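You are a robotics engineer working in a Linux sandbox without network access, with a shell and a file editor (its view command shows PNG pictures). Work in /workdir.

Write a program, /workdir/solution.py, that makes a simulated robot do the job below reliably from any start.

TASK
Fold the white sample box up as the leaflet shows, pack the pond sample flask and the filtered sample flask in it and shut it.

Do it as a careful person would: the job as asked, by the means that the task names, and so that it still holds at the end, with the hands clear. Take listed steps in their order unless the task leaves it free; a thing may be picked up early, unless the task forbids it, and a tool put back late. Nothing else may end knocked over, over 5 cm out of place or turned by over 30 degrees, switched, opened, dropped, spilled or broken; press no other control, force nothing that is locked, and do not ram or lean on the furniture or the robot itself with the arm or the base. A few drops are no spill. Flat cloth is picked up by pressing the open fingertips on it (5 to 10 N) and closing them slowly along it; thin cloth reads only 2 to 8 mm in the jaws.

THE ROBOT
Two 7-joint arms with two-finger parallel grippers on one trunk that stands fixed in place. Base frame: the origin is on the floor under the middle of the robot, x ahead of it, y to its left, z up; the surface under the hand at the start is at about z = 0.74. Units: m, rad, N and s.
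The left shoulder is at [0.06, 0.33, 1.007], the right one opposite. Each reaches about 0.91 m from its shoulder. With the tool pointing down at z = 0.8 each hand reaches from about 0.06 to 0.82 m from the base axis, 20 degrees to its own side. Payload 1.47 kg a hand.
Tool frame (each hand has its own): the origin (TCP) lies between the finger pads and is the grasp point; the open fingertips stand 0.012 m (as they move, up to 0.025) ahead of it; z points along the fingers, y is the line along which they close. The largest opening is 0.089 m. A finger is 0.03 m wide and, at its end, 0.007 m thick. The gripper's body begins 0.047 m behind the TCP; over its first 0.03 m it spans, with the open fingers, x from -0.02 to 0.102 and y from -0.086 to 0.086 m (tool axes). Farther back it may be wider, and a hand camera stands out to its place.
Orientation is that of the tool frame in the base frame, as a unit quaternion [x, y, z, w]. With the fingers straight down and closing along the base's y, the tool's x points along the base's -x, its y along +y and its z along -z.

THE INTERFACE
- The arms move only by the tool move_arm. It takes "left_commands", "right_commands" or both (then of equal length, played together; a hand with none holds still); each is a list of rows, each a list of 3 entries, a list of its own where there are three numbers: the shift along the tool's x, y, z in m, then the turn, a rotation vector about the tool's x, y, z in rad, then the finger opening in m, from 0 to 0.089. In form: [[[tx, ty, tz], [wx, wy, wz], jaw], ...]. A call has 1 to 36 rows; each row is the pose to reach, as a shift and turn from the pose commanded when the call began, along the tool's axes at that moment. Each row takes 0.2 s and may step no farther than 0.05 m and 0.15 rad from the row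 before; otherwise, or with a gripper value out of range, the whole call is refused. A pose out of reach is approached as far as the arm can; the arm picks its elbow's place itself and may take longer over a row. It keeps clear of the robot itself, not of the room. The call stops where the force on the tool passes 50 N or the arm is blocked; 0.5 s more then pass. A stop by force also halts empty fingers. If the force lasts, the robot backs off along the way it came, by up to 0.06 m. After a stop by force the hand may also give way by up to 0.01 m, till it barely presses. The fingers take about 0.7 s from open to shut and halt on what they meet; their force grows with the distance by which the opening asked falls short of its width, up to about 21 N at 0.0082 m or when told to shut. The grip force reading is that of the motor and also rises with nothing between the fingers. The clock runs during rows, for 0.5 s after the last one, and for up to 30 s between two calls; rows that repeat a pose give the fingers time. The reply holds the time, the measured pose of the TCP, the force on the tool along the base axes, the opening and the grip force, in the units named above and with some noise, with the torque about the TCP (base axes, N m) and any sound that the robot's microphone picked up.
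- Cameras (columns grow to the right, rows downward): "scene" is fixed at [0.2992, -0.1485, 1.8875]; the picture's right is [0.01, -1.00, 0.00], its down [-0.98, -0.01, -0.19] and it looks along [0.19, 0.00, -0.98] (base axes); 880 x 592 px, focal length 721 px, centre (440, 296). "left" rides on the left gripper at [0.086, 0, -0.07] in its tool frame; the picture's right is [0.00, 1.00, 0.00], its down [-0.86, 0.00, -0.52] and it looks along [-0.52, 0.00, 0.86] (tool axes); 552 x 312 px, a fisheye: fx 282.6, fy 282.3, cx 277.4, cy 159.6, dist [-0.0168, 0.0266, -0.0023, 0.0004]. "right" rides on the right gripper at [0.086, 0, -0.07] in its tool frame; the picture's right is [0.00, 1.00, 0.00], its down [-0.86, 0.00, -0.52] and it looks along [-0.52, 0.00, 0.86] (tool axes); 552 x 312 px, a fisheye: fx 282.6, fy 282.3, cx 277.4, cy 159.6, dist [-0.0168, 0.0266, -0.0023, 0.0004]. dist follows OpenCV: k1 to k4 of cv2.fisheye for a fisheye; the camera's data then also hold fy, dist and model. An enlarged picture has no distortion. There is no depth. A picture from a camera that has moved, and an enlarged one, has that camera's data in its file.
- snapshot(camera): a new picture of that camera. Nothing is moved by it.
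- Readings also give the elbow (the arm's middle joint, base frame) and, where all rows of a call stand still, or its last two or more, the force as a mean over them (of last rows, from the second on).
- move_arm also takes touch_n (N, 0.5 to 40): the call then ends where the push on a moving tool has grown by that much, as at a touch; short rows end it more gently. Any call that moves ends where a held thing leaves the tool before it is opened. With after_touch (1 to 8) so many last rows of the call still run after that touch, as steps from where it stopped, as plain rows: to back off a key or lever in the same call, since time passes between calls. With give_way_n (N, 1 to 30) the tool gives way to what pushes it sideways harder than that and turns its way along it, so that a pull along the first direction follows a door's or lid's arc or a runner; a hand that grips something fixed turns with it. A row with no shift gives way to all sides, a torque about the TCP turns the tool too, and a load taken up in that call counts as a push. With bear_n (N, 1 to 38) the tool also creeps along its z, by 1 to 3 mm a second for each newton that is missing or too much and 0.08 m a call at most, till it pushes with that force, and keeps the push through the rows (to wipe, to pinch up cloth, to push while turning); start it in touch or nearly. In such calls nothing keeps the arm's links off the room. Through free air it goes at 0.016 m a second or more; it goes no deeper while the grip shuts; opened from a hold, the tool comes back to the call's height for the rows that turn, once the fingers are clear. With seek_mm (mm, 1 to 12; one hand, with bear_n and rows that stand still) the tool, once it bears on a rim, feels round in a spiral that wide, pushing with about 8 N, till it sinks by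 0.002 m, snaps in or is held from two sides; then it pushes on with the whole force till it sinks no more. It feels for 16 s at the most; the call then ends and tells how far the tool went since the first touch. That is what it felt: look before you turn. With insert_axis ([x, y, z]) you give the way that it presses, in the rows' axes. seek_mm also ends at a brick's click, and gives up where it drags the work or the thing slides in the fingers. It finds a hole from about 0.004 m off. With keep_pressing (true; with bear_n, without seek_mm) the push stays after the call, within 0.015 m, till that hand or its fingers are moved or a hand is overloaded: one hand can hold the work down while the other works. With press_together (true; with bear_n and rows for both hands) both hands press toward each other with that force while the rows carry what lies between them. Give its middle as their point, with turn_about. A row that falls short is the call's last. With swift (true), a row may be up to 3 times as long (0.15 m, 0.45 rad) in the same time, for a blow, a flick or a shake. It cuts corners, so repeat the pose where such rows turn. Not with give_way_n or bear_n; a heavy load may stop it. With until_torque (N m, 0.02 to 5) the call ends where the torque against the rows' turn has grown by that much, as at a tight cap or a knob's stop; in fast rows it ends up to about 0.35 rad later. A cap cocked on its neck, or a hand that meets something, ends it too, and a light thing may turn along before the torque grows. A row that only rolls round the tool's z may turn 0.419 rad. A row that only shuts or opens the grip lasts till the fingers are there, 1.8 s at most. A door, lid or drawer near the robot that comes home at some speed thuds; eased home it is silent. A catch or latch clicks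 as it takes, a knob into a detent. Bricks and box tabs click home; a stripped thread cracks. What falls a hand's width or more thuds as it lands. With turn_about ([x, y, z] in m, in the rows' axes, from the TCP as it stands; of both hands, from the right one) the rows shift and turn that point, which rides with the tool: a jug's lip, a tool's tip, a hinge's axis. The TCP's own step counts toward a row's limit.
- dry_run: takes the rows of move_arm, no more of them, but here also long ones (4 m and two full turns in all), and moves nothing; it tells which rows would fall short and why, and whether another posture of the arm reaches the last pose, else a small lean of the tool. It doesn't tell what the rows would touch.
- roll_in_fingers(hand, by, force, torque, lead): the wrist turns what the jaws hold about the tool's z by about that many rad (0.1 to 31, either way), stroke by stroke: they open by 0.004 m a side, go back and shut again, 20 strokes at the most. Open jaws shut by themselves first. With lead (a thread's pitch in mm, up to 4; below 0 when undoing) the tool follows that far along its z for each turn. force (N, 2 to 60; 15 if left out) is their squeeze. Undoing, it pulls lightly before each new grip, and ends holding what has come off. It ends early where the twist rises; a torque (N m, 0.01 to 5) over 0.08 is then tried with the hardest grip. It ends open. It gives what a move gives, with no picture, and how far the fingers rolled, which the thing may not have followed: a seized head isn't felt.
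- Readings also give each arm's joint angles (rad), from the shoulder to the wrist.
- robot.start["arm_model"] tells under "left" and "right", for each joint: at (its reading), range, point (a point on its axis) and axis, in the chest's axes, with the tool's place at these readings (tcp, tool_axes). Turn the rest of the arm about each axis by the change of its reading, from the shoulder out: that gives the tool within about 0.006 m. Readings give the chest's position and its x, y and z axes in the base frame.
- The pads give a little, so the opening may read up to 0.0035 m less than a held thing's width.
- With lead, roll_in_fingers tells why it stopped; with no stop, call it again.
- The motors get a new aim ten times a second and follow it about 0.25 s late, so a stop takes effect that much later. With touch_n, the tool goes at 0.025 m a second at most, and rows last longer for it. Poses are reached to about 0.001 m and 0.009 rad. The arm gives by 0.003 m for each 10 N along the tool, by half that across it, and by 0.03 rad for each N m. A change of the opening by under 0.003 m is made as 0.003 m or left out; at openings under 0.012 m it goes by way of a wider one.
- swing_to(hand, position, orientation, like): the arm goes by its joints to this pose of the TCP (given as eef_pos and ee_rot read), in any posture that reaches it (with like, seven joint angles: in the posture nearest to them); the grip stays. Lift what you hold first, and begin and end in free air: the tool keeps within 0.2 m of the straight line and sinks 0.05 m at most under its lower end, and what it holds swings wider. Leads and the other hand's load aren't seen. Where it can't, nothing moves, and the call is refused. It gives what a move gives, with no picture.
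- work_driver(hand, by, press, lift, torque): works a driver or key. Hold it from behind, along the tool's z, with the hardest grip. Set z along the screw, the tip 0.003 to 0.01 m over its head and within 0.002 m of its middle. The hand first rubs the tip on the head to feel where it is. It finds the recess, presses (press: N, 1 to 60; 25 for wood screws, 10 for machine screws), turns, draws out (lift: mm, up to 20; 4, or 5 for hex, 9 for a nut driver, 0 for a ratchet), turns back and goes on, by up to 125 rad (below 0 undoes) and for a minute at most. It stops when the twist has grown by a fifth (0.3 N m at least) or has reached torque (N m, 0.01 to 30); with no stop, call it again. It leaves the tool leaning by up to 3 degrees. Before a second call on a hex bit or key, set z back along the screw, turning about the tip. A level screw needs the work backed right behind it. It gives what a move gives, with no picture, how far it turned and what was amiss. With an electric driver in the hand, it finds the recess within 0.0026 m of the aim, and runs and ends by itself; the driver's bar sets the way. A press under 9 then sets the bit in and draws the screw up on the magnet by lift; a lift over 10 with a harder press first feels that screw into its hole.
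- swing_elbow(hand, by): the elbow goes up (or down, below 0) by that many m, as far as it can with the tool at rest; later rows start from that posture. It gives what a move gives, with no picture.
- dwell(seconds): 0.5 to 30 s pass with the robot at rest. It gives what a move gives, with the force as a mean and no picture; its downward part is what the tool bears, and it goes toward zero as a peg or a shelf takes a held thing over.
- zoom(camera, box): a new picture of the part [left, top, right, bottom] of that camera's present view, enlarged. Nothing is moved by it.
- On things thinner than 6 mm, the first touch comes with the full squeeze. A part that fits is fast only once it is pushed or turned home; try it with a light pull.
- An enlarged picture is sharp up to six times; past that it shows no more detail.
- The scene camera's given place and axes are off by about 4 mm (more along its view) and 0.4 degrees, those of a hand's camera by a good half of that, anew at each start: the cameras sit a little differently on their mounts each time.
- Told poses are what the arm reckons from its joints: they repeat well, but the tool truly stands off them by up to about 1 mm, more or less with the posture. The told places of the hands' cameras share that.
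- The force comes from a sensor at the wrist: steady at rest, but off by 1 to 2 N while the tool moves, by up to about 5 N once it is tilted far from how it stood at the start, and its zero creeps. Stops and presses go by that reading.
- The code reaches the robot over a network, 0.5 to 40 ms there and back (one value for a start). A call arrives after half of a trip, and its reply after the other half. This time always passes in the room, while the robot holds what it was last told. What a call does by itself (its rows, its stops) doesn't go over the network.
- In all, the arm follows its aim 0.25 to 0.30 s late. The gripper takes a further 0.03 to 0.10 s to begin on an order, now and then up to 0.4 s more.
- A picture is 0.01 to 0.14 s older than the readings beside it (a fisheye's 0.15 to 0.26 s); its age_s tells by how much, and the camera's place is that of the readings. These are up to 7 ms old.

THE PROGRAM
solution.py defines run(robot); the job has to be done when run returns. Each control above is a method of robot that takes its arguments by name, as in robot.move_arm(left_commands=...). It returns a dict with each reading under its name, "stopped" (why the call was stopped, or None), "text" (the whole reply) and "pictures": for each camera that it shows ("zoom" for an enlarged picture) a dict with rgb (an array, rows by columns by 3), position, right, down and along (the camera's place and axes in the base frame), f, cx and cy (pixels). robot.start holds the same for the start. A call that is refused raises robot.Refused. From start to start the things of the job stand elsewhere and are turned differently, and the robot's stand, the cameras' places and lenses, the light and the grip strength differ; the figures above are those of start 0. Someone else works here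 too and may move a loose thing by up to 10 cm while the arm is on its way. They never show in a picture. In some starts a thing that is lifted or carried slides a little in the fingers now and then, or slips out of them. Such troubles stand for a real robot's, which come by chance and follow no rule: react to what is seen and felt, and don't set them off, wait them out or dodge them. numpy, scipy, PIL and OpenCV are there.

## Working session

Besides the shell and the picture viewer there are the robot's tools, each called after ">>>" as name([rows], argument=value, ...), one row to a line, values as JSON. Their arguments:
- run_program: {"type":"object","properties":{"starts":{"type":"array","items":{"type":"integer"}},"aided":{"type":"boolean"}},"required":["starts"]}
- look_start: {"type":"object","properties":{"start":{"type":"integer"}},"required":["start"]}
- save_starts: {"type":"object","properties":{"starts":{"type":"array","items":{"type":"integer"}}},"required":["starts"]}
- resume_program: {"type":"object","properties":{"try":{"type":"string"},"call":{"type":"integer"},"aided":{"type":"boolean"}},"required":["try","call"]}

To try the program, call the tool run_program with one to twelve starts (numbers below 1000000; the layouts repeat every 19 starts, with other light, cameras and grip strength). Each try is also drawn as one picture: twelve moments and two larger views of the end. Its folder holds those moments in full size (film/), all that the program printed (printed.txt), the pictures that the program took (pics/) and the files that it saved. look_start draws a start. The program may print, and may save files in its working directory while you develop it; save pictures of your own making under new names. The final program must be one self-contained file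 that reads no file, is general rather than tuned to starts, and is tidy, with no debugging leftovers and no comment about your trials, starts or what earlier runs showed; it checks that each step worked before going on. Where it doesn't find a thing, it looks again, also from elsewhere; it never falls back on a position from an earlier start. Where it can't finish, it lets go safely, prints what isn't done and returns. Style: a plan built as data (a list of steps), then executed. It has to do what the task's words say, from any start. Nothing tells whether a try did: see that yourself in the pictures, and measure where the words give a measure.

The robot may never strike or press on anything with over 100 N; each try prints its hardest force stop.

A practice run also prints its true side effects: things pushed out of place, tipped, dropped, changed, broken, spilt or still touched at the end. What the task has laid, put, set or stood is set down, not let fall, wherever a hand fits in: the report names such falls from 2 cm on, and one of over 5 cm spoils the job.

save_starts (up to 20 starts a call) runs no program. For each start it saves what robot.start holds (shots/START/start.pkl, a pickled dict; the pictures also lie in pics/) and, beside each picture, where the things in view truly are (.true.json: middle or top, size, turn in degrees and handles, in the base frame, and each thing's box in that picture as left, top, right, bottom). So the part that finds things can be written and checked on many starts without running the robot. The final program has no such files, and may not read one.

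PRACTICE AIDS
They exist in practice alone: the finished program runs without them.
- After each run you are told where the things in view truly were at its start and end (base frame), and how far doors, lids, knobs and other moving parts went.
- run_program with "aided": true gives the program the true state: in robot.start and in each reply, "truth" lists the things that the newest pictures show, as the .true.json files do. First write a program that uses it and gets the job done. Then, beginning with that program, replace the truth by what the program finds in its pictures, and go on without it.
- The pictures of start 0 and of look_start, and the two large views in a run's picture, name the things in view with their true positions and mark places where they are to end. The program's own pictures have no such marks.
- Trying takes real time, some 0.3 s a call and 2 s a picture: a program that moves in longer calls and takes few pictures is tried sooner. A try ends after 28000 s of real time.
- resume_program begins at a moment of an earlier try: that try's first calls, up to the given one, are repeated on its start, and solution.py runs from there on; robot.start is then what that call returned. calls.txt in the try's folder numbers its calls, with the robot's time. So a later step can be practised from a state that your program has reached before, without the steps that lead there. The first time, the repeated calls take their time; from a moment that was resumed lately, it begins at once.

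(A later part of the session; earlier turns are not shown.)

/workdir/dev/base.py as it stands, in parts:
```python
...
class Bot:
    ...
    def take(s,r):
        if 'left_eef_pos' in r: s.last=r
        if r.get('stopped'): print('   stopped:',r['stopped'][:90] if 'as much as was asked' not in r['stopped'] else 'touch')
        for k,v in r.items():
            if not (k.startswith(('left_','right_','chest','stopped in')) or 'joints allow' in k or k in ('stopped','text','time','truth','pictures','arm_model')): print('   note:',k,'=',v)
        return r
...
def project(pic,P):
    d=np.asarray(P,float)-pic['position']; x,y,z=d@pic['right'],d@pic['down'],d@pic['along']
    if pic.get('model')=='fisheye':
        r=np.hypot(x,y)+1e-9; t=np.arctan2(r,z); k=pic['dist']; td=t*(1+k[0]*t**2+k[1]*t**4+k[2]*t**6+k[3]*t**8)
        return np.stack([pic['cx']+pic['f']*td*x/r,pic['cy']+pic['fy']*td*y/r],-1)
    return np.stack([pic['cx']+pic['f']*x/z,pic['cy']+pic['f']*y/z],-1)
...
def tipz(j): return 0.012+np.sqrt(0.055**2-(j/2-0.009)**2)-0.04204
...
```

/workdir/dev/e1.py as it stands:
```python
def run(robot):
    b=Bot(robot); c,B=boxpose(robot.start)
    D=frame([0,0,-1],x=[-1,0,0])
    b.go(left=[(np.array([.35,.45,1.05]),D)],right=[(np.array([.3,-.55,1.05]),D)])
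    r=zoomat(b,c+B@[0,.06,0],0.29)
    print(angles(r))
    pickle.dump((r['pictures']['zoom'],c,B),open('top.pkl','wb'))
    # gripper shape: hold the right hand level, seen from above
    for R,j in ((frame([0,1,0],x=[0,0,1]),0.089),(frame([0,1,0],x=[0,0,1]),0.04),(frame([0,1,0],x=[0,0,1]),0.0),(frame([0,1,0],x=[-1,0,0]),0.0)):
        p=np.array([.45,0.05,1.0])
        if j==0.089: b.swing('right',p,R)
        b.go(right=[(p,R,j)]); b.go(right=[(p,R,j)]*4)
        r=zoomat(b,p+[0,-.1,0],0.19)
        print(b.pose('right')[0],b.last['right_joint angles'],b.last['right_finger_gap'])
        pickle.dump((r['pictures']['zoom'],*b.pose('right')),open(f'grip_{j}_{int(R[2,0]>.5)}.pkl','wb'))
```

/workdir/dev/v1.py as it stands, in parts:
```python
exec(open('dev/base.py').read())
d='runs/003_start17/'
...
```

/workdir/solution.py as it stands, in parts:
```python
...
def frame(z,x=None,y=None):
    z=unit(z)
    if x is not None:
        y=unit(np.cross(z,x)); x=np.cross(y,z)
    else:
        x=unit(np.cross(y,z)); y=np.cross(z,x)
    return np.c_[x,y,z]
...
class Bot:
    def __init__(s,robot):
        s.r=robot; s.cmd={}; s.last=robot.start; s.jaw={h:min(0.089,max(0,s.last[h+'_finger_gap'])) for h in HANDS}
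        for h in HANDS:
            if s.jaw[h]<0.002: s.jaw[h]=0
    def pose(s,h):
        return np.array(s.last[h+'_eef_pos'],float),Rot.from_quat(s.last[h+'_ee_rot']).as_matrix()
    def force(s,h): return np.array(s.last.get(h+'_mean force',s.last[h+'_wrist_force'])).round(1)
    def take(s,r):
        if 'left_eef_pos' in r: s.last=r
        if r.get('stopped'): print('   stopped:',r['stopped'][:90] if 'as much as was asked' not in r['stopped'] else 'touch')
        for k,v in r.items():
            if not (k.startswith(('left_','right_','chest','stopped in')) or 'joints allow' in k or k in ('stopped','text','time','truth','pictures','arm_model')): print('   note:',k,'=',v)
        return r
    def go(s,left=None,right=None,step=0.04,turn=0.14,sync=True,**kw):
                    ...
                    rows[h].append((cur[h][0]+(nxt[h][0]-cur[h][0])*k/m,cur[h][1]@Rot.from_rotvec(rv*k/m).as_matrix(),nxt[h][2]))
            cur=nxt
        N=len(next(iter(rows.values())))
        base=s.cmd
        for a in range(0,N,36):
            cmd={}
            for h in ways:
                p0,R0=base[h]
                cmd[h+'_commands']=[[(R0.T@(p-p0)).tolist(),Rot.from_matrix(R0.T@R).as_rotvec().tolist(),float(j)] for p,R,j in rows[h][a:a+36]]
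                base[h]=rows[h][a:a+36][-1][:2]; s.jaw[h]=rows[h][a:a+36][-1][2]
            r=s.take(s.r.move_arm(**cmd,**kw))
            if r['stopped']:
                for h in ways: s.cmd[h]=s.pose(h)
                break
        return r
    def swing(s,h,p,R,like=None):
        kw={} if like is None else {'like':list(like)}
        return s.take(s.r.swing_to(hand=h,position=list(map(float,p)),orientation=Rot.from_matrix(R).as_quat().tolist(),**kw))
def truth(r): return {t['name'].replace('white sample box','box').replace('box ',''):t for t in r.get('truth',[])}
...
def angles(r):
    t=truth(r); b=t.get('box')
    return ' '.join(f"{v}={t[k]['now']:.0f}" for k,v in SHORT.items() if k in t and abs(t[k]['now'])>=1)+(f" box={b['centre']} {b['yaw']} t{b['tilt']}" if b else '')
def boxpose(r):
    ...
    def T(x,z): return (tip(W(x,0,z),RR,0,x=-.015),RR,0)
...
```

>>> run_program(starts=[17], aided=true)

```text
start 17: the program ran to its end; ended at 259 s after 64 calls; force stops 0; side effects: sample box is still touched; picture: runs/014_start17/film.png
truly, at the start (base frame, m): white sample box middle [0.529, -0.062, 0.741], turned -172.0 degrees; pond sample flask middle [0.551, 0.222, 0.749], turned -119.0 degrees; white sample box inside top [0.529, -0.063, 0.743], turned -172.0 degrees; filtered sample flask middle [0.663, 0.162, 0.749], turned -19.0 degrees; white sample box right back ear middle [0.427, -0.174, 0.741], turned to 0.0 degrees (shut 90.0, open 0.0); white sample box right side middle [0.414, -0.078, 0.741], turned to -0.0 degrees (shut 90.0, open 0.0); white sample box back wall middle [0.543, -0.162, 0.741], turned to -0.0 degrees (shut 90.0, open 0.0); white sample box right lid wing middle [0.453, -0.275, 0.741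], turned to 0.0 degrees (shut 90.0, open 0.0); white sample box right front ear middle [0.401, 0.019, 0.741], turned to -0.0 degrees (shut 90.0, open 0.0); white sample box lid middle [0.556, -0.257, 0.741], turned to -0.0 degrees (shut 90.0, open 0.0); white sample box front wall middle [0.515, 0.039, 0.741], turned to -0.0 degrees (shut 90.0, open 0.0); white sample box left back ear middle [0.657, -0.143, 0.741], turned to 0.0 degrees (shut 90.0, open 0.0); white sample box wall top middle [0.511, 0.071, 0.741], turned to -0.0 degrees (shut 90.0, open 0.0); white sample box left side middle [0.644, -0.046, 0.741], turned to -0.0 degrees (shut 90.0, open 0.0); white sample box left lid wing middle [0.659, -0.246, 0.741], turned to 0.0 degrees (shut 90.0, open 0.0); white sample box lid flap middle [0.568, -0.348, 0.741], turned to -0.0 degrees (shut 90.0, open 0.0)
truly, at the end (base frame, m): white sample box middle [0.538, -0.064, 0.741], turned -173.0 degrees; pond sample flask middle [0.551, 0.222, 0.749], turned -119.0 degrees; white sample box inside top [0.538, -0.066, 0.743], turned -173.0 degrees; filtered sample flask middle [0.663, 0.162, 0.749], turned -19.0 degrees; white sample box left side middle [0.653, -0.05, 0.742], turned to 0.2 degrees (shut 90.0, open 0.0); white sample box right side middle [0.448, -0.076, 0.771], turned to 81.0 degrees (shut 90.0, open 0.0); white sample box left front ear middle [0.641, 0.047, 0.742], turned to 0.0 degrees (shut 90.0, open 0.0); white sample box right front ear middle [0.435, 0.021, 0.771], turned to -1.1 degrees (shut 90.0, open 0.0); white sample box right back ear middle [0.46, -0.173, 0.771], turned to -1.1 degrees (shut 90.0, open 0.0); white sample box left back ear middle [0.666, -0.146, 0.742], turned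 to 0.1 degrees (shut 90.0, open 0.0); white sample box front wall middle [0.525, 0.036, 0.742], turned to 0.0 degrees (shut 90.0, open 0.0); white sample box back wall middle [0.551, -0.165, 0.741], turned to 0.1 degrees (shut 90.0, open 0.0); white sample box wall top middle [0.521, 0.069, 0.742], turned to -0.0 degrees (shut 90.0, open 0.0); white sample box inner wall middle [0.517, 0.101, 0.742], turned to -0.0 degrees (shut 90.0, open 0.0); white sample box left lid wing middle [0.667, -0.25, 0.741], turned to 0.0 degrees (shut 90.0, open 0.0); white sample box right lid wing middle [0.46, -0.277, 0.742], turned to -0.0 degrees (shut 90.0, open 0.0)
truly, parts that move: white sample box right back ear turns from 90 (shut) to 0 (open) degrees: 0 at the start, -3.4 to 0 on the way, -1.1 at the end; white sample box right side turns from 90 (shut) to 0 (open) degrees: -0 at the start, -0 to 136.3 on the way, 81 at the end; white sample box back wall turns from 90 (shut) to 0 (open) degrees: -0 at the start, -0 to 0.1 on the way, 0.1 at the end; white sample box right lid wing turns from 90 (shut) to 0 (open) degrees: 0 at the start, 0 to 0 on the way, -0 at the end; white sample box right front ear turns from 90 (shut) to 0 (open) degrees: -0 at the start, -3.4 to -0 on the way, -1.1 at the end; white sample box lid turns from 90 (shut) to 0 (open) degrees: -0 at the start, -0.1 to -0 on the way, -0.1 at the end; white sample box front wall turns from 90 (shut) to 0 (open) degrees: -0 at the start, -0 to -0 on the way, 0 at the end; white sample box left back ear turns from 90 (shut) to 0 (open) degrees: 0 at the start, 0 to 0.1 on the way, 0.1 at the end
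   stopped: touch
   stopped: touch
in [13.   0.8  8. ]  box=[0.535, -0.064, 0.741] -173.0 t0
pivot [12.9  3.  10.8] RS=52 box=[0.538, -0.064, 0.741] -173.0 t0
free [-0.2  0.3 -0.3] RS=22 box=[0.538, -0.064, 0.741] -173.0 t0
held 0 [2.6 1.3 3.4] RS=135 RFE=-2 RBE=-2 box=[0.538, -0.064, 0.741] -173.0 t0
  rest [-0.   0.4  0. ] RS=70 RFE=-1 RBE=-1 box=[0.538, -0.064, 0.741] -173.0 t0
held 0 [2.1 1.4 3.3] RS=135 RFE=-2 RBE=-2 box=[0.538, -0.064, 0.741] -173.0 t0
  rest [0.1 0.3 0. ] RS=74 RFE=-1 RBE=-1 box=[0.538, -0.064, 0.741] -173.0 t0
held 0 [1.8 0.4 2.8] RS=135 RFE=-1 RBE=-1 box=[0.538, -0.064, 0.741] -173.0 t0
  rest [-0.3 -0.2 -0.2] RS=76 RFE=-1 RBE=-1 box=[0.538, -0.064, 0.741] -173.0 t0
held 3 [ 2.3 -0.7  2. ] RS=135 RFE=-1 RBE=-1 box=[0.538, -0.064, 0.741] -173.0 t0
  rest [-0.2  0.  -0.4] RS=79 RFE=-1 RBE=-1 box=[0.538, -0.064, 0.741] -173.0 t0
held 6 [2.6 1.2 3.2] RS=136 RFE=-3 RBE=-3 box=[0.538, -0.064, 0.741] -173.0 t0
  rest [-0.5  0.3  0. ] RS=81 RFE=-1 RBE=-1 box=[0.538, -0.064, 0.741] -173.0 t0
held 12 [2.8 1.  3. ] RS=136 RFE=-3 RBE=-3 box=[0.538, -0.064, 0.741] -173.0 t0
  rest [-0.5  0.1 -0.1] RS=81 RFE=-1 RBE=-1 box=[0.538, -0.064, 0.741] -173.0 t0
held 25 [2.6 1.  2.5] RS=136 RFE=-2 RBE=-2 box=[0.538, -0.064, 0.741] -173.0 t0
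  rest [-0.5  0.3  0. ] RS=81 RFE=-1 RBE=-1 box=[0.538, -0.064, 0.741] -173.0 t0
held 30 [2.2 0.8 2.9] RS=136 RFE=-3 RBE=-3 box=[0.538, -0.064, 0.741] -173.0 t0
  rest [-0.2  0.3  0. ] RS=81 RFE=-1 RBE=-1 box=[0.538, -0.064, 0.741] -173.0 t0
held 60 [2.1 1.  3.2] RS=136 RFE=-3 RBE=-3 box=[0.538, -0.064, 0.741] -173.0 t0
  rest [-0.3 -0.2 -0.3] RS=81 RFE=-1 RBE=-1 box=[0.538, -0.064, 0.741] -173.0 t0
30s [-0.3 -0.2 -0.3] RS=81 RFE=-1 RBE=-1 box=[0.538, -0.064, 0.741] -173.0 t0
```

```bash
cd /workdir
cat > dev/v2.py <<'E'
exec(open('dev/base.py').read())
S=330
ims=[]
for s in range(19):
    st=pickle.load(open(f'shots/{s}/start.pkl','rb')); pic=st['pictures']['scene']
    Y,X=np.meshgrid(np.arange(.45,-.65,-1/S),np.arange(1.05,.15,-1/S))
    uv=project(pic,np.stack([X,Y,0*X+.74],-1)).astype(np.float32)
    im=cv2.remap(pic['rgb'],uv[...,0],uv[...,1],cv2.INTER_LINEAR)[...,::-1].copy()
    for x in (.3,.5,.7): cv2.line(im,(0,int((1.05-x)*S)),(999,int((1.05-x)*S)),(0,255,0))
    for y in (-.3,0,.3): cv2.line(im,(int((.45-y)*S),0),(int((.45-y)*S),999),(0,255,0))
    cv2.putText(im,str(s),(5,25),0,.9,(0,255,255),2)
    ims.append(im)
ims.append(ims[0]*0)
cv2.imwrite('a.png',np.vstack([np.hstack(ims[i:i+5]) for i in range(0,20,5)]))
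E
python3 dev/v2.py
```

```text
(no output)
```

View /workdir/a.png

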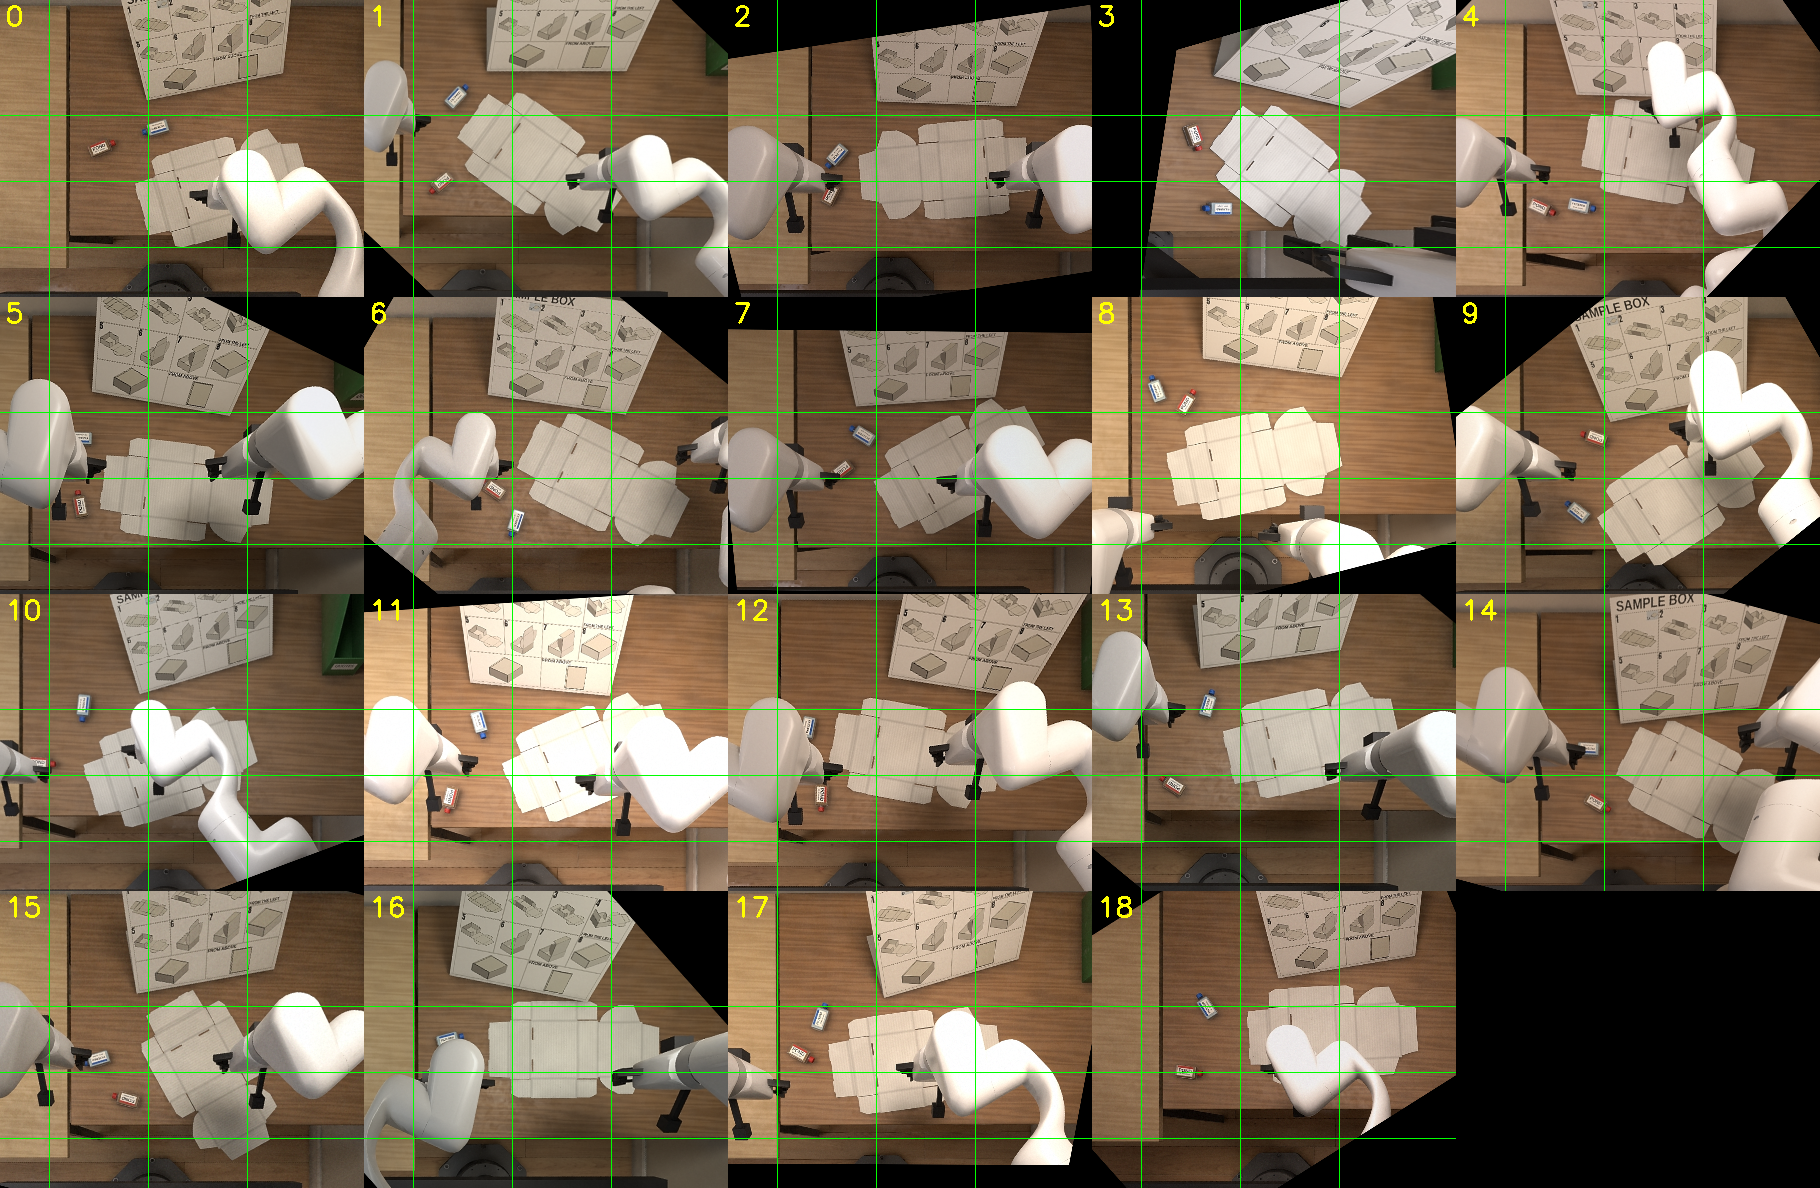

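```bash
cd /workdir
cat > dev/core.py <<'E'
import numpy as np
import cv2
from scipy.spatial.transform import Rotation

HANDS = ("left", "right")
UP = np.array([0.0, 0.0, 1.0])
OPEN = 0.089


class Trouble(Exception):
    """A step did not come out as it should."""


def unit(v):
    v = np.asarray(v, float)
    return v / np.linalg.norm(v)


def turn(axis, degrees):
    return Rotation.from_rotvec(unit(axis) * np.radians(degrees)).as_matrix()


def cos(degrees):
    return np.cos(np.radians(degrees))


def sin(degrees):
    return np.sin(np.radians(degrees))


def wrap(degrees):
    return (degrees + 180.0) % 360.0 - 180.0


def span(first, last, step):
    """Evenly spaced values after `first` up to `last`, at most `step` apart."""
    count = max(1, int(np.ceil(abs(last - first) / step)))
    return np.linspace(first, last, count + 1)[1:]


def reach(jaw):
    """How far the fingertips stand ahead of the TCP at this opening."""
    return np.sqrt(0.055 ** 2 - (jaw / 2 - 0.009) ** 2) - 0.030


def attitude(heading, lean=(0.0, 0.0)):
    """Fingers down, camera side toward `heading`, wrist leaning by `lean` (base x, y; degrees)."""
    upright = turn(UP, heading) @ np.diag([1.0, -1.0, -1.0])
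    return Rotation.from_rotvec(np.radians([-lean[1], lean[0], 0.0])).as_matrix() @ upright


def heading_and_lean(rot):
    """The inverse of attitude()."""
    top = -rot[:, 2]
    lean = top[:2] / max(np.hypot(*top[:2]), 1e-9) * np.degrees(np.arccos(np.clip(top[2], -1, 1)))
    side = (attitude(0.0, lean) @ np.diag([1.0, -1.0, -1.0])).T @ rot[:, 0]
    return np.degrees(np.arctan2(side[1], side[0])), lean


class Arms:
    """Moves the hands through poses (position, rotation, opening) given in the base frame."""

    def __init__(self, robot):
        self.robot = robot
        self.reply = robot.start
        self.aim = {h: self.pose(h) for h in HANDS}
        self.heard = []

    def pose(self, hand):
        gap = self.reply[hand + "_finger_gap"]
        return (np.array(self.reply[hand + "_eef_pos"], float),
                Rotation.from_quat(self.reply[hand + "_ee_rot"]).as_matrix(),
                float(np.clip(gap, 0, OPEN)) if gap > 0.002 else 0.0)

    def force(self, hand):
        return np.array(self.reply.get(hand + "_mean force", self.reply[hand + "_wrist_force"]), float)

    def note(self, reply):
        self.reply = reply
        self.heard += [str(v) for k, v in reply.items() if "sound" in k]
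        return reply

    def anchor(self, hand):
        """Take the measured pose as the commanded one; true while the hand is free."""
        self.aim[hand] = self.pose(hand)[:2] + (self.aim[hand][2],)

    def move(self, ways, step=0.035, swivel=0.13, **options):
        """Play a list of poses for each hand; returns why the robot stopped, or None."""
        rows = {h: [] for h in ways}
        here = {h: self.aim[h] for h in ways}
        for i in range(max(len(w) for w in ways.values())):
            goal = {h: w[min(i, len(w) - 1)] for h, w in ways.items()}
            twist = {h: Rotation.from_matrix(here[h][1].T @ goal[h][1]).as_rotvec() for h in ways}
            count = int(np.ceil(max(max(np.linalg.norm(goal[h][0] - here[h][0]) / step,
                                        np.linalg.norm(twist[h]) / swivel, 1e-6) for h in ways)))
            for h in ways:
                for t in np.arange(1, count + 1) / count:
                    rows[h].append((here[h][0] + t * (goal[h][0] - here[h][0]),
                                    here[h][1] @ Rotation.from_rotvec(t * twist[h]).as_matrix(), goal[h][2]))
            here = goal
        for first in range(0, max(len(r) for r in rows.values()), 36):
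            commands = {}
            for h in ways:
                origin, axes, _ = self.aim[h]
                part = rows[h][first:first + 36]
                commands[h + "_commands"] = [
                    [(axes.T @ (p - origin)).tolist(), Rotation.from_matrix(axes.T @ r).as_rotvec().tolist(), float(j)]
                    for p, r, j in part]
                self.aim[h] = part[-1]
            reply = self.note(self.robot.move_arm(**commands, **options))
            short = [k + ": " + str(v) for k, v in reply.items() if "short" in k]
            why = reply["stopped"] or (short[0] if short else None)
            if why:
                for h in ways:
                    self.anchor(h)
                return why
        return None

    def follow(self, ways, **options):
        why = self.move(ways, **options)
        if why:
            raise Trouble("a move was cut short (%s)" % why)

    def shifted(self, hand, by, jaw=None):
        position, rot, opening = self.aim[hand]
        return position + np.asarray(by, float), rot, opening if jaw is None else jaw

    def touch(self, hand, by, force=3.0):
        """Go straight on by at most `by`; tells whether something was met."""
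        why = self.move({hand: [self.shifted(hand, by)]}, step=0.003, touch_n=force)
        if why and "as was asked" not in why:
            raise Trouble("a probing move was cut short (%s)" % why)
        return bool(why)

    def wait(self, seconds):
        self.note(self.robot.dwell(seconds=seconds))

    def way_to(self, hand, goal, height):
        """Up, across and down to `goal`, turning the wrist the way round that its stop allows."""
        position, rot, jaw = self.aim[hand]
        sign = 1 if hand == "left" else -1

        def unwound(pose):
            heading, lean = heading_and_lean(pose[1])
            outward = np.degrees(np.arctan2(pose[0][1] - 0.33 * sign, pose[0][0] - 0.06))
            return outward + wrap(heading - outward), lean

        (h0, l0), (h1, l1) = unwound(self.aim[hand]), unwound(goal)
        start = np.r_[position[:2], max(position[2], height)]
        end = np.r_[goal[0][:2], max(goal[0][2], height)]
        count = int(np.ceil(max(np.linalg.norm(end - start) / 0.034, (abs(h1 - h0) + np.linalg.norm(l1 - l0)) / 7.0, 1)))
        way = [(start, rot, jaw)]
        for t in np.arange(1, count + 1) / count:
            way.append((start + t * (end - start), attitude(h0 + t * (h1 - h0), l0 + t * (l1 - l0)), goal[2]))
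        return way

    def travel(self, goals, height):
        """Carry free hands over everything lower than `height` to their goals."""
        self.follow({h: self.way_to(h, g, height) for h, g in goals.items()})
        for h in goals:
            self.anchor(h)
        self.follow({h: [g] for h, g in goals.items()}, step=0.025)
        for h in goals:
            self.anchor(h)
E
cat > dev/dbg.py <<'E'

# ---------------------------------------------------------------- development only
import pickle
from scipy.spatial import cKDTree
np.set_printoptions(precision=4,suppress=True,linewidth=200)
def truth(r): return {t['name'].replace('white sample box','box').replace('box ',''):t for t in r.get('truth',[])}
SHORT={'right side':'RS','left side':'LS','right front ear':'RFE','left front ear':'LFE','right back ear':'RBE','left back ear':'LBE','front wall':'FW','wall top':'WT','inner wall':'IW','back wall':'BW','lid':'LID','lid flap':'FL','right lid wing':'RW','left lid wing':'LW'}
def angles(r):
    t=truth(r); b=t.get('box')
    return ' '.join(f"{v}={t[k]['now']:.0f}" for k,v in SHORT.items() if k in t and abs(t[k]['now'])>=1)+(f" box={b['centre']} {b['yaw']} t{b['tilt']}" if b else '')
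def true_pose(r):
    t=truth(r); c=np.array(t['box']['centre'],float); num=0j
    for k,m in {'right side':.0865,'left side':-.0865,'back wall':.0715j,'front wall':-.0715j}.items():
        if k in t: num+=complex(*(np.array(t[k]['pivot'][:2])-c[:2]))*np.conj(m)
    for k,m in {'lid':.1307j,'lid flap':.2636j}.items():
        if k in t and t[k]['pivot'][2]<.744: num+=complex(*(np.array(t[k]['pivot'][:2])-c[:2]))*np.conj(m)
    y=t['box']['yaw']
    return c[:2],(y+np.clip(wrap(np.degrees(np.angle(num))-y),-.5,.5) if abs(num)>0 else y)
def _boxpts(lo,hi,d=.007):
    g=[np.linspace(a,b,max(2,int((b-a)/d)+2)) for a,b in zip(lo,hi)]
    P=np.stack(np.meshgrid(*g,indexing='ij'),-1); m=np.ones(P.shape[:3],bool); m[1:-1,1:-1,1:-1]=False
    return P[m]
def _cyl(r,z0,z1):
    a,z=np.meshgrid(np.linspace(0,6.28,36),np.arange(z0,z1,.008)); return np.c_[r*np.cos(a).ravel(),r*np.sin(a).ravel(),z.ravel()]
_BODY=np.vstack([_boxpts([-.035,-.052,-.15],[.035,.052,-.047]),_cyl(.04,-.18,-.15),_cyl(.048,-.29,-.18),_boxpts([.076,-.014,-.098],[.108,.014,-.065]),_boxpts([-.062,-.02,-.118],[-.035,.02,-.082]),np.linspace([.035,0,-.12],[.086,0,-.085],10)])
def hand_points(pose):
    p,R,j=pose; t=reach(j); P=[_BODY]
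    ky,kz=np.interp(j,[0,.04,.089],[.053,.07,.086]),np.interp(j,[0,.04,.089],[-.04,-.048,-.068])
    for s in (1,-1):
        F=[_boxpts([-.015,j/2,t-.04],[.015,j/2+.007,t]),_boxpts([-.012,j/2,t-.045],[.012,j/2+.014,t-.01])]
        F+=[np.linspace([x,j/2+.016,t-.043],[x,ky,kz+.003],10) for x in (-.012,0,.012)]+[np.linspace([x,.05,-.08],[x,ky,kz],8) for x in (-.012,0,.012)]
        P.append(np.vstack(F)*[1,s,1])
    return np.vstack(P)@R.T+p
_move=Arms.move
def _dbg_move(self,ways,**kw):
    n=max(len(w) for w in ways.values()); best=(9,0)
    for i in sorted(set(np.linspace(0,n-1,min(n,8)).astype(int))):
        ps={h:(ways[h][min(i,len(ways[h])-1)] if h in ways else self.pose(h)) for h in HANDS}
        if np.linalg.norm(ps['left'][0]-ps['right'][0])<.35:
            best=min(best,(cKDTree(hand_points(ps['left'])).query(hand_points(ps['right']),distance_upper_bound=.05)[0].min(),i))
    if best[0]<.02: print(f'   !! hands {best[0]*1000:.0f} mm apart at {best[1]}/{n}')
    why=_move(self,ways,**kw)
    for k,v in self.reply.items():
        if not (k.startswith(('left_','right_','chest','stopped in')) or 'joints allow' in k or k in ('stopped','text','time','truth','pictures','arm_model')): print('   note:',k,'=',str(v)[:200])
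    if why and 'as was asked' not in why: print('   stop:',why[:150],[self.reply[h+'_joint angles'] for h in ways])
    return why
Arms.move=_dbg_move
def project_(pic,P):
    d=np.asarray(P,float)-pic['position']; return np.array([pic['cx']+pic['f']*(d@pic['right'])/(d@pic['along']),pic['cy']+pic['f']*(d@pic['down'])/(d@pic['along'])])
_SC={}
def peek(robot,P=(.48,-.12,.78),half=.3):
    if 'p' not in _SC: _SC['p']=robot.start['pictures']['scene'] if 'scene' in robot.start.get('pictures',{}) else robot.snapshot(camera='scene')['pictures']['scene']
    pic=_SC['p']; u,v=project_(pic,P); w=min(439,half*pic['f']/np.linalg.norm(np.array(P)-pic['position'])); hh=w*592/880
    u=np.clip(u,w,880-w); v=np.clip(v,hh,592-hh)
    return robot.zoom(camera='scene',box=[int(u-w),int(v-hh),int(u+w),int(v+hh)])
def show(job,tag,cam=None):
    r=job.robot.snapshot(camera=cam) if cam else peek(job.robot,job.box.at(0,.04,.03) if job.box else (.48,-.12,.78),.26)
    f=lambda h:(job.box.axes.T@job.arms.force(h)).round(1)
    print(f"[{job.arms.reply['time']:.0f}s]",tag,angles(r),'F',f(job.front),'K',f(job.back))
    return r
def true_locate(job):
    r=peek(job.robot,half=.6)
    if 'box' not in truth(r):
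        for h in HANDS:
            r=job.robot.snapshot(camera=h)
            if 'box' in truth(r): break
    c,y=true_pose(r)
    job.box=Frame(c,y,job.table)
    job.front,job.back=('left','right') if job.box.axes[1,1]<0 else ('right','left')
E
cat > dev/job.py <<'E'


class Frame:
    """The box's own axes: X toward the side nearer the robot, Y toward the lid, Z up from the table."""

    def __init__(self, centre, yaw, table):
        self.origin = np.array([centre[0], centre[1], table])
        self.yaw = yaw
        self.axes = turn(UP, yaw) @ np.diag([-1.0 if cos(yaw) > 0 else 1.0, 1.0, 1.0])

    def at(self, x, y, z):
        return self.origin + self.axes @ np.array([x, y, z], float)

    def along(self, x, y, z=0.0):
        return self.axes @ np.array([x, y, z], float)

    def local(self, point):
        return (np.asarray(point) - self.origin) @ self.axes

    def attitude(self, camera, lean=(0.0, 0.0)):
        side = self.along(*camera)
        return attitude(np.degrees(np.arctan2(side[1], side[0])), self.along(*lean)[:2])


def fingertip(point, rot, toward=None, jaw=0.0):
    """The pose that has the shut tip's lowest corner at the height of `point`, and its middle
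    over that point or else its foremost corner in the direction `toward` level with it."""
    corners = np.array([[x, y, 0.0] for x in (-0.014, 0.014) for y in (-0.007, 0.007)]) @ rot.T
    position = np.asarray(point, float) - rot[:, 2] * reach(jaw) - UP * corners[:, 2].min()
    if toward is not None:
        position = position - toward * (corners @ toward).max()
    return position, rot, jaw


class Job:
    def __init__(self, robot):
        self.robot = robot
        self.arms = Arms(robot)
        self.table = 0.74
        self.edge = None
        self.box = None
        self.front, self.back = HANDS

    def locate(self):
        true_locate(self)

    def clear(self, height=0.17):
        return self.table + height

    def rise(self, hand, by=0.03):
        self.arms.follow({hand: [self.arms.shifted(hand, UP * by)]}, step=0.015)
        self.arms.anchor(hand)

    def park(self, hand):
        sign = 1 if hand == "left" else -1
        self.arms.travel({hand: (np.array([0.42, 0.30 * sign - 0.1, self.clear(0.25)]), attitude(0), 0.0)}, self.clear())

    def land(self, hand, pose):
        """Bring a fingertip down on the card or the table."""
        self.arms.travel({hand: (pose[0] + UP * 0.012,) + pose[1:]}, self.clear())
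        if not self.arms.touch(hand, -UP * 0.02):
            raise Trouble("nothing under the %s fingertip" % hand)

    def bear(self, hand, force):
        self.arms.follow({hand: [self.arms.aim[hand]] * 10}, bear_n=force, keep_pressing=True,
                         insert_axis=(self.arms.aim[hand][1].T @ -UP).tolist())

    def feel_edge(self):
        hand, y = "right", -0.3
        self.arms.travel({hand: fingertip([0.235, y, self.table + 0.015], attitude(90))}, self.clear())
        if not self.arms.touch(hand, -UP * 0.028):
            self.arms.touch(hand, [0.25, 0, 0])
        self.edge = self.arms.pose(hand)[0][0] + 0.009
        self.arms.follow({hand: [self.arms.shifted(hand, [-0.005, 0, 0.0]), self.arms.shifted(hand, [-0.005, 0, 0.05])]})

    def drag(self, centre, yaw):
        spots = {self.front: (0, -0.05, 0.003), self.back: (0, 0.19, 0.003)}
        rots = {h: attitude(180, (0, 15 if h == "left" else -15)) for h in HANDS}
        poses = {h: fingertip(self.box.at(*spots[h]), rots[h]) for h in HANDS}
        self.arms.travel({h: (p[0] + UP * 0.012,) + p[1:] for h, p in poses.items()}, self.clear())
        for h in HANDS:
            self.arms.touch(h, -UP * 0.02)
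        self.arms.follow({h: [self.arms.shifted(h, -UP * 0.005)] * 3 for h in HANDS})
        show(self, 'pressed')
        ways = {h: [] for h in HANDS}
        for t in span(0, 1, 0.04):
            box = Frame(self.box.origin[:2] * (1 - t) + np.array(centre) * t, self.box.yaw + t * wrap(yaw - self.box.yaw), self.table)
            for h in HANDS:
                ways[h].append(self.arms.shifted(h, box.at(*spots[h]) - self.box.at(*spots[h])))
        self.arms.follow(ways, step=0.01)
        show(self, 'dragged')
        self.arms.follow({h: [self.arms.shifted(h, UP * 0.04)] for h in HANDS}, step=0.01)
E
cat > dev/t1.py <<'E'
def run(robot):
    j=Job(robot); j.locate(); j.feel_edge(); print('edge',j.edge,robot.start and j.arms.reply['right_joint angles'])
    j.drag([j.edge+.12,-.15],180); show(j,'end'); print([j.arms.reply[h+'_joint angles'] for h in HANDS])
E
cat > mk.sh <<'E'
#!/bin/sh
cd /workdir; cat dev/core.py dev/job.py dev/dbg.py dev/$1.py > solution.py; python3 -m py_compile solution.py
E
chmod +x mk.sh; ./mk.sh t1
```

```text
(no output)
```

>>> run_program(starts=[15], aided=true)

```text
start 15: the program ran to its end; ended at 35 s after 16 calls; force stops 0; side effects: none; picture: runs/015_start15/film.png
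truly, at the start (base frame, m): white sample box middle [0.538, -0.154, 0.741], turned 119.0 degrees; pond sample flask middle [0.417, 0.073, 0.749], turned 74.0 degrees; white sample box inside top [0.537, -0.155, 0.743], turned 119.0 degrees; filtered sample flask middle [0.535, 0.161, 0.749], turned 107.0 degrees; white sample box back wall middle [0.45, -0.203, 0.741], turned to -0.0 degrees (shut 90.0, open 0.0); white sample box lid middle [0.366, -0.25, 0.741], turned to -0.0 degrees (shut 90.0, open 0.0); white sample box left back ear middle [0.509, -0.303, 0.741], turned to 0.0 degrees (shut 90.0, open 0.0); white sample box left lid wing middle [0.414, -0.342, 0.741], turned to 0.0 degrees (shut 90.0, open 0.0); white sample box right back ear middle [0.397, -0.1, 0.741], turned to 0.0 degrees (shut 90.0, open 0.0); white sample box left side middle [0.595, -0.255, 0.741], turned to -0.0 degrees (shut 90.0, open 0.0); white sample box right lid wing middle [0.312, -0.16, 0.741], turned to 0.0 degrees (shut 90.0, open 0.0); white sample box right side middle [0.482, -0.052, 0.741], turned to -0.0 degrees (shut 90.0, open 0.0); white sample box lid flap middle [0.286, -0.294, 0.741], turned to -0.0 degrees (shut 90.0, open 0.0); white sample box front wall middle [0.627, -0.105, 0.741], turned to -0.0 degrees (shut 90.0, open 0.0); white sample box left front ear middle [0.68, -0.208, 0.741], turned to -0.0 degrees (shut 90.0, open 0.0); white sample box wall top middle [0.656, -0.089, 0.741], turned to -0.0 degrees (shut 90.0, open 0.0)
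truly, at the end (base frame, m): white sample box middle [0.566, -0.092, 0.742], turned 151.0 degrees; pond sample flask middle [0.417, 0.073, 0.749], turned 74.0 degrees; white sample box inside top [0.565, -0.094, 0.743], turned 151.0 degrees; filtered sample flask middle [0.535, 0.161, 0.749], turned 107.0 degrees; white sample box lid flap middle [0.426, -0.345, 0.742], turned to 0.0 degrees (shut 90.0, open 0.0); white sample box right back ear middle [0.417, -0.121, 0.742], turned to 0.2 degrees (shut 90.0, open 0.0); white sample box right side middle [0.465, -0.036, 0.742], turned to 0.0 degrees (shut 90.0, open 0.0); white sample box lid middle [0.47, -0.265, 0.742], turned to -0.0 degrees (shut 90.0, open 0.0); white sample box back wall middle [0.517, -0.181, 0.742], turned to 0.0 degrees (shut 90.0, open 0.0); white sample box left lid wing middle [0.56, -0.318, 0.742], turned to 0.1 degrees (shut 90.0, open 0.0); white sample box right lid wing middle [0.378, -0.217, 0.742], turned to 0.3 degrees (shut 90.0, open 0.0); white sample box right front ear middle [0.512, 0.049, 0.742], turned to 0.0 degrees (shut 90.0, open 0.0); white sample box front wall middle [0.615, -0.004, 0.742], turned to -0.0 degrees (shut 90.0, open 0.0); white sample box left back ear middle [0.62, -0.234, 0.742], turned to 0.1 degrees (shut 90.0, open 0.0); white sample box wall top middle [0.631, 0.025, 0.741], turned to 0.0 degrees (shut 90.0, open 0.0); white sample box left side middle [0.668, -0.149, 0.742], turned to 0.3 degrees (shut 90.0, open 0.0)
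truly, parts that move: white sample box back wall turns from 90 (shut) to 0 (open) degrees: -0 at the start, -0 to -0 on the way, 0 at the end; white sample box lid turns from 90 (shut) to 0 (open) degrees: -0 at the start, -0 to 0.1 on the way, -0 at the end; white sample box left back ear turns from 90 (shut) to 0 (open) degrees: 0 at the start, 0 to 0.1 on the way, 0.1 at the end; white sample box left lid wing turns from 90 (shut) to 0 (open) degrees: 0 at the start, 0 to 0.1 on the way, 0.1 at the end; white sample box right back ear turns from 90 (shut) to 0 (open) degrees: 0 at the start, 0 to 0.2 on the way, 0.2 at the end; white sample box left side turns from 90 (shut) to 0 (open) degrees: -0 at the start, -0 to 0.3 on the way, 0.3 at the end; white sample box right lid wing turns from 90 (shut) to 0 (open) degrees: 0 at the start, 0 to 0.3 on the way, 0.3 at the end; white sample box right side turns from 90 (shut) to 0 (open) degrees: -0 at the start, -0 to -0 on the way, 0 at the end
edge 0.336 [1.339, -1.41, -1.381, 2.833, -1.337, 1.473, -0.538]
[28s] pressed  box=[0.609, -0.127, 0.741] 124.0 t0 F [3.  1.5 5.9] K [-0.5  2.8 10.6]
[34s] dragged  box=[0.567, -0.092, 0.741] 151.0 t0 F [-1.7 -2.8  5.2] K [2.4 3.8 8.9]
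[35s] end  box=[0.566, -0.092, 0.742] 151.0 t0 F [-0.3  0.2 -0.4] K [ 0.  -0.1  0.1]
[[1.332, 0.579, -0.614, 1.913, 0.824, 0.707, -2.948], [1.501, -1.59, -1.503, 2.363, -1.34, 1.459, -2.424]]
```

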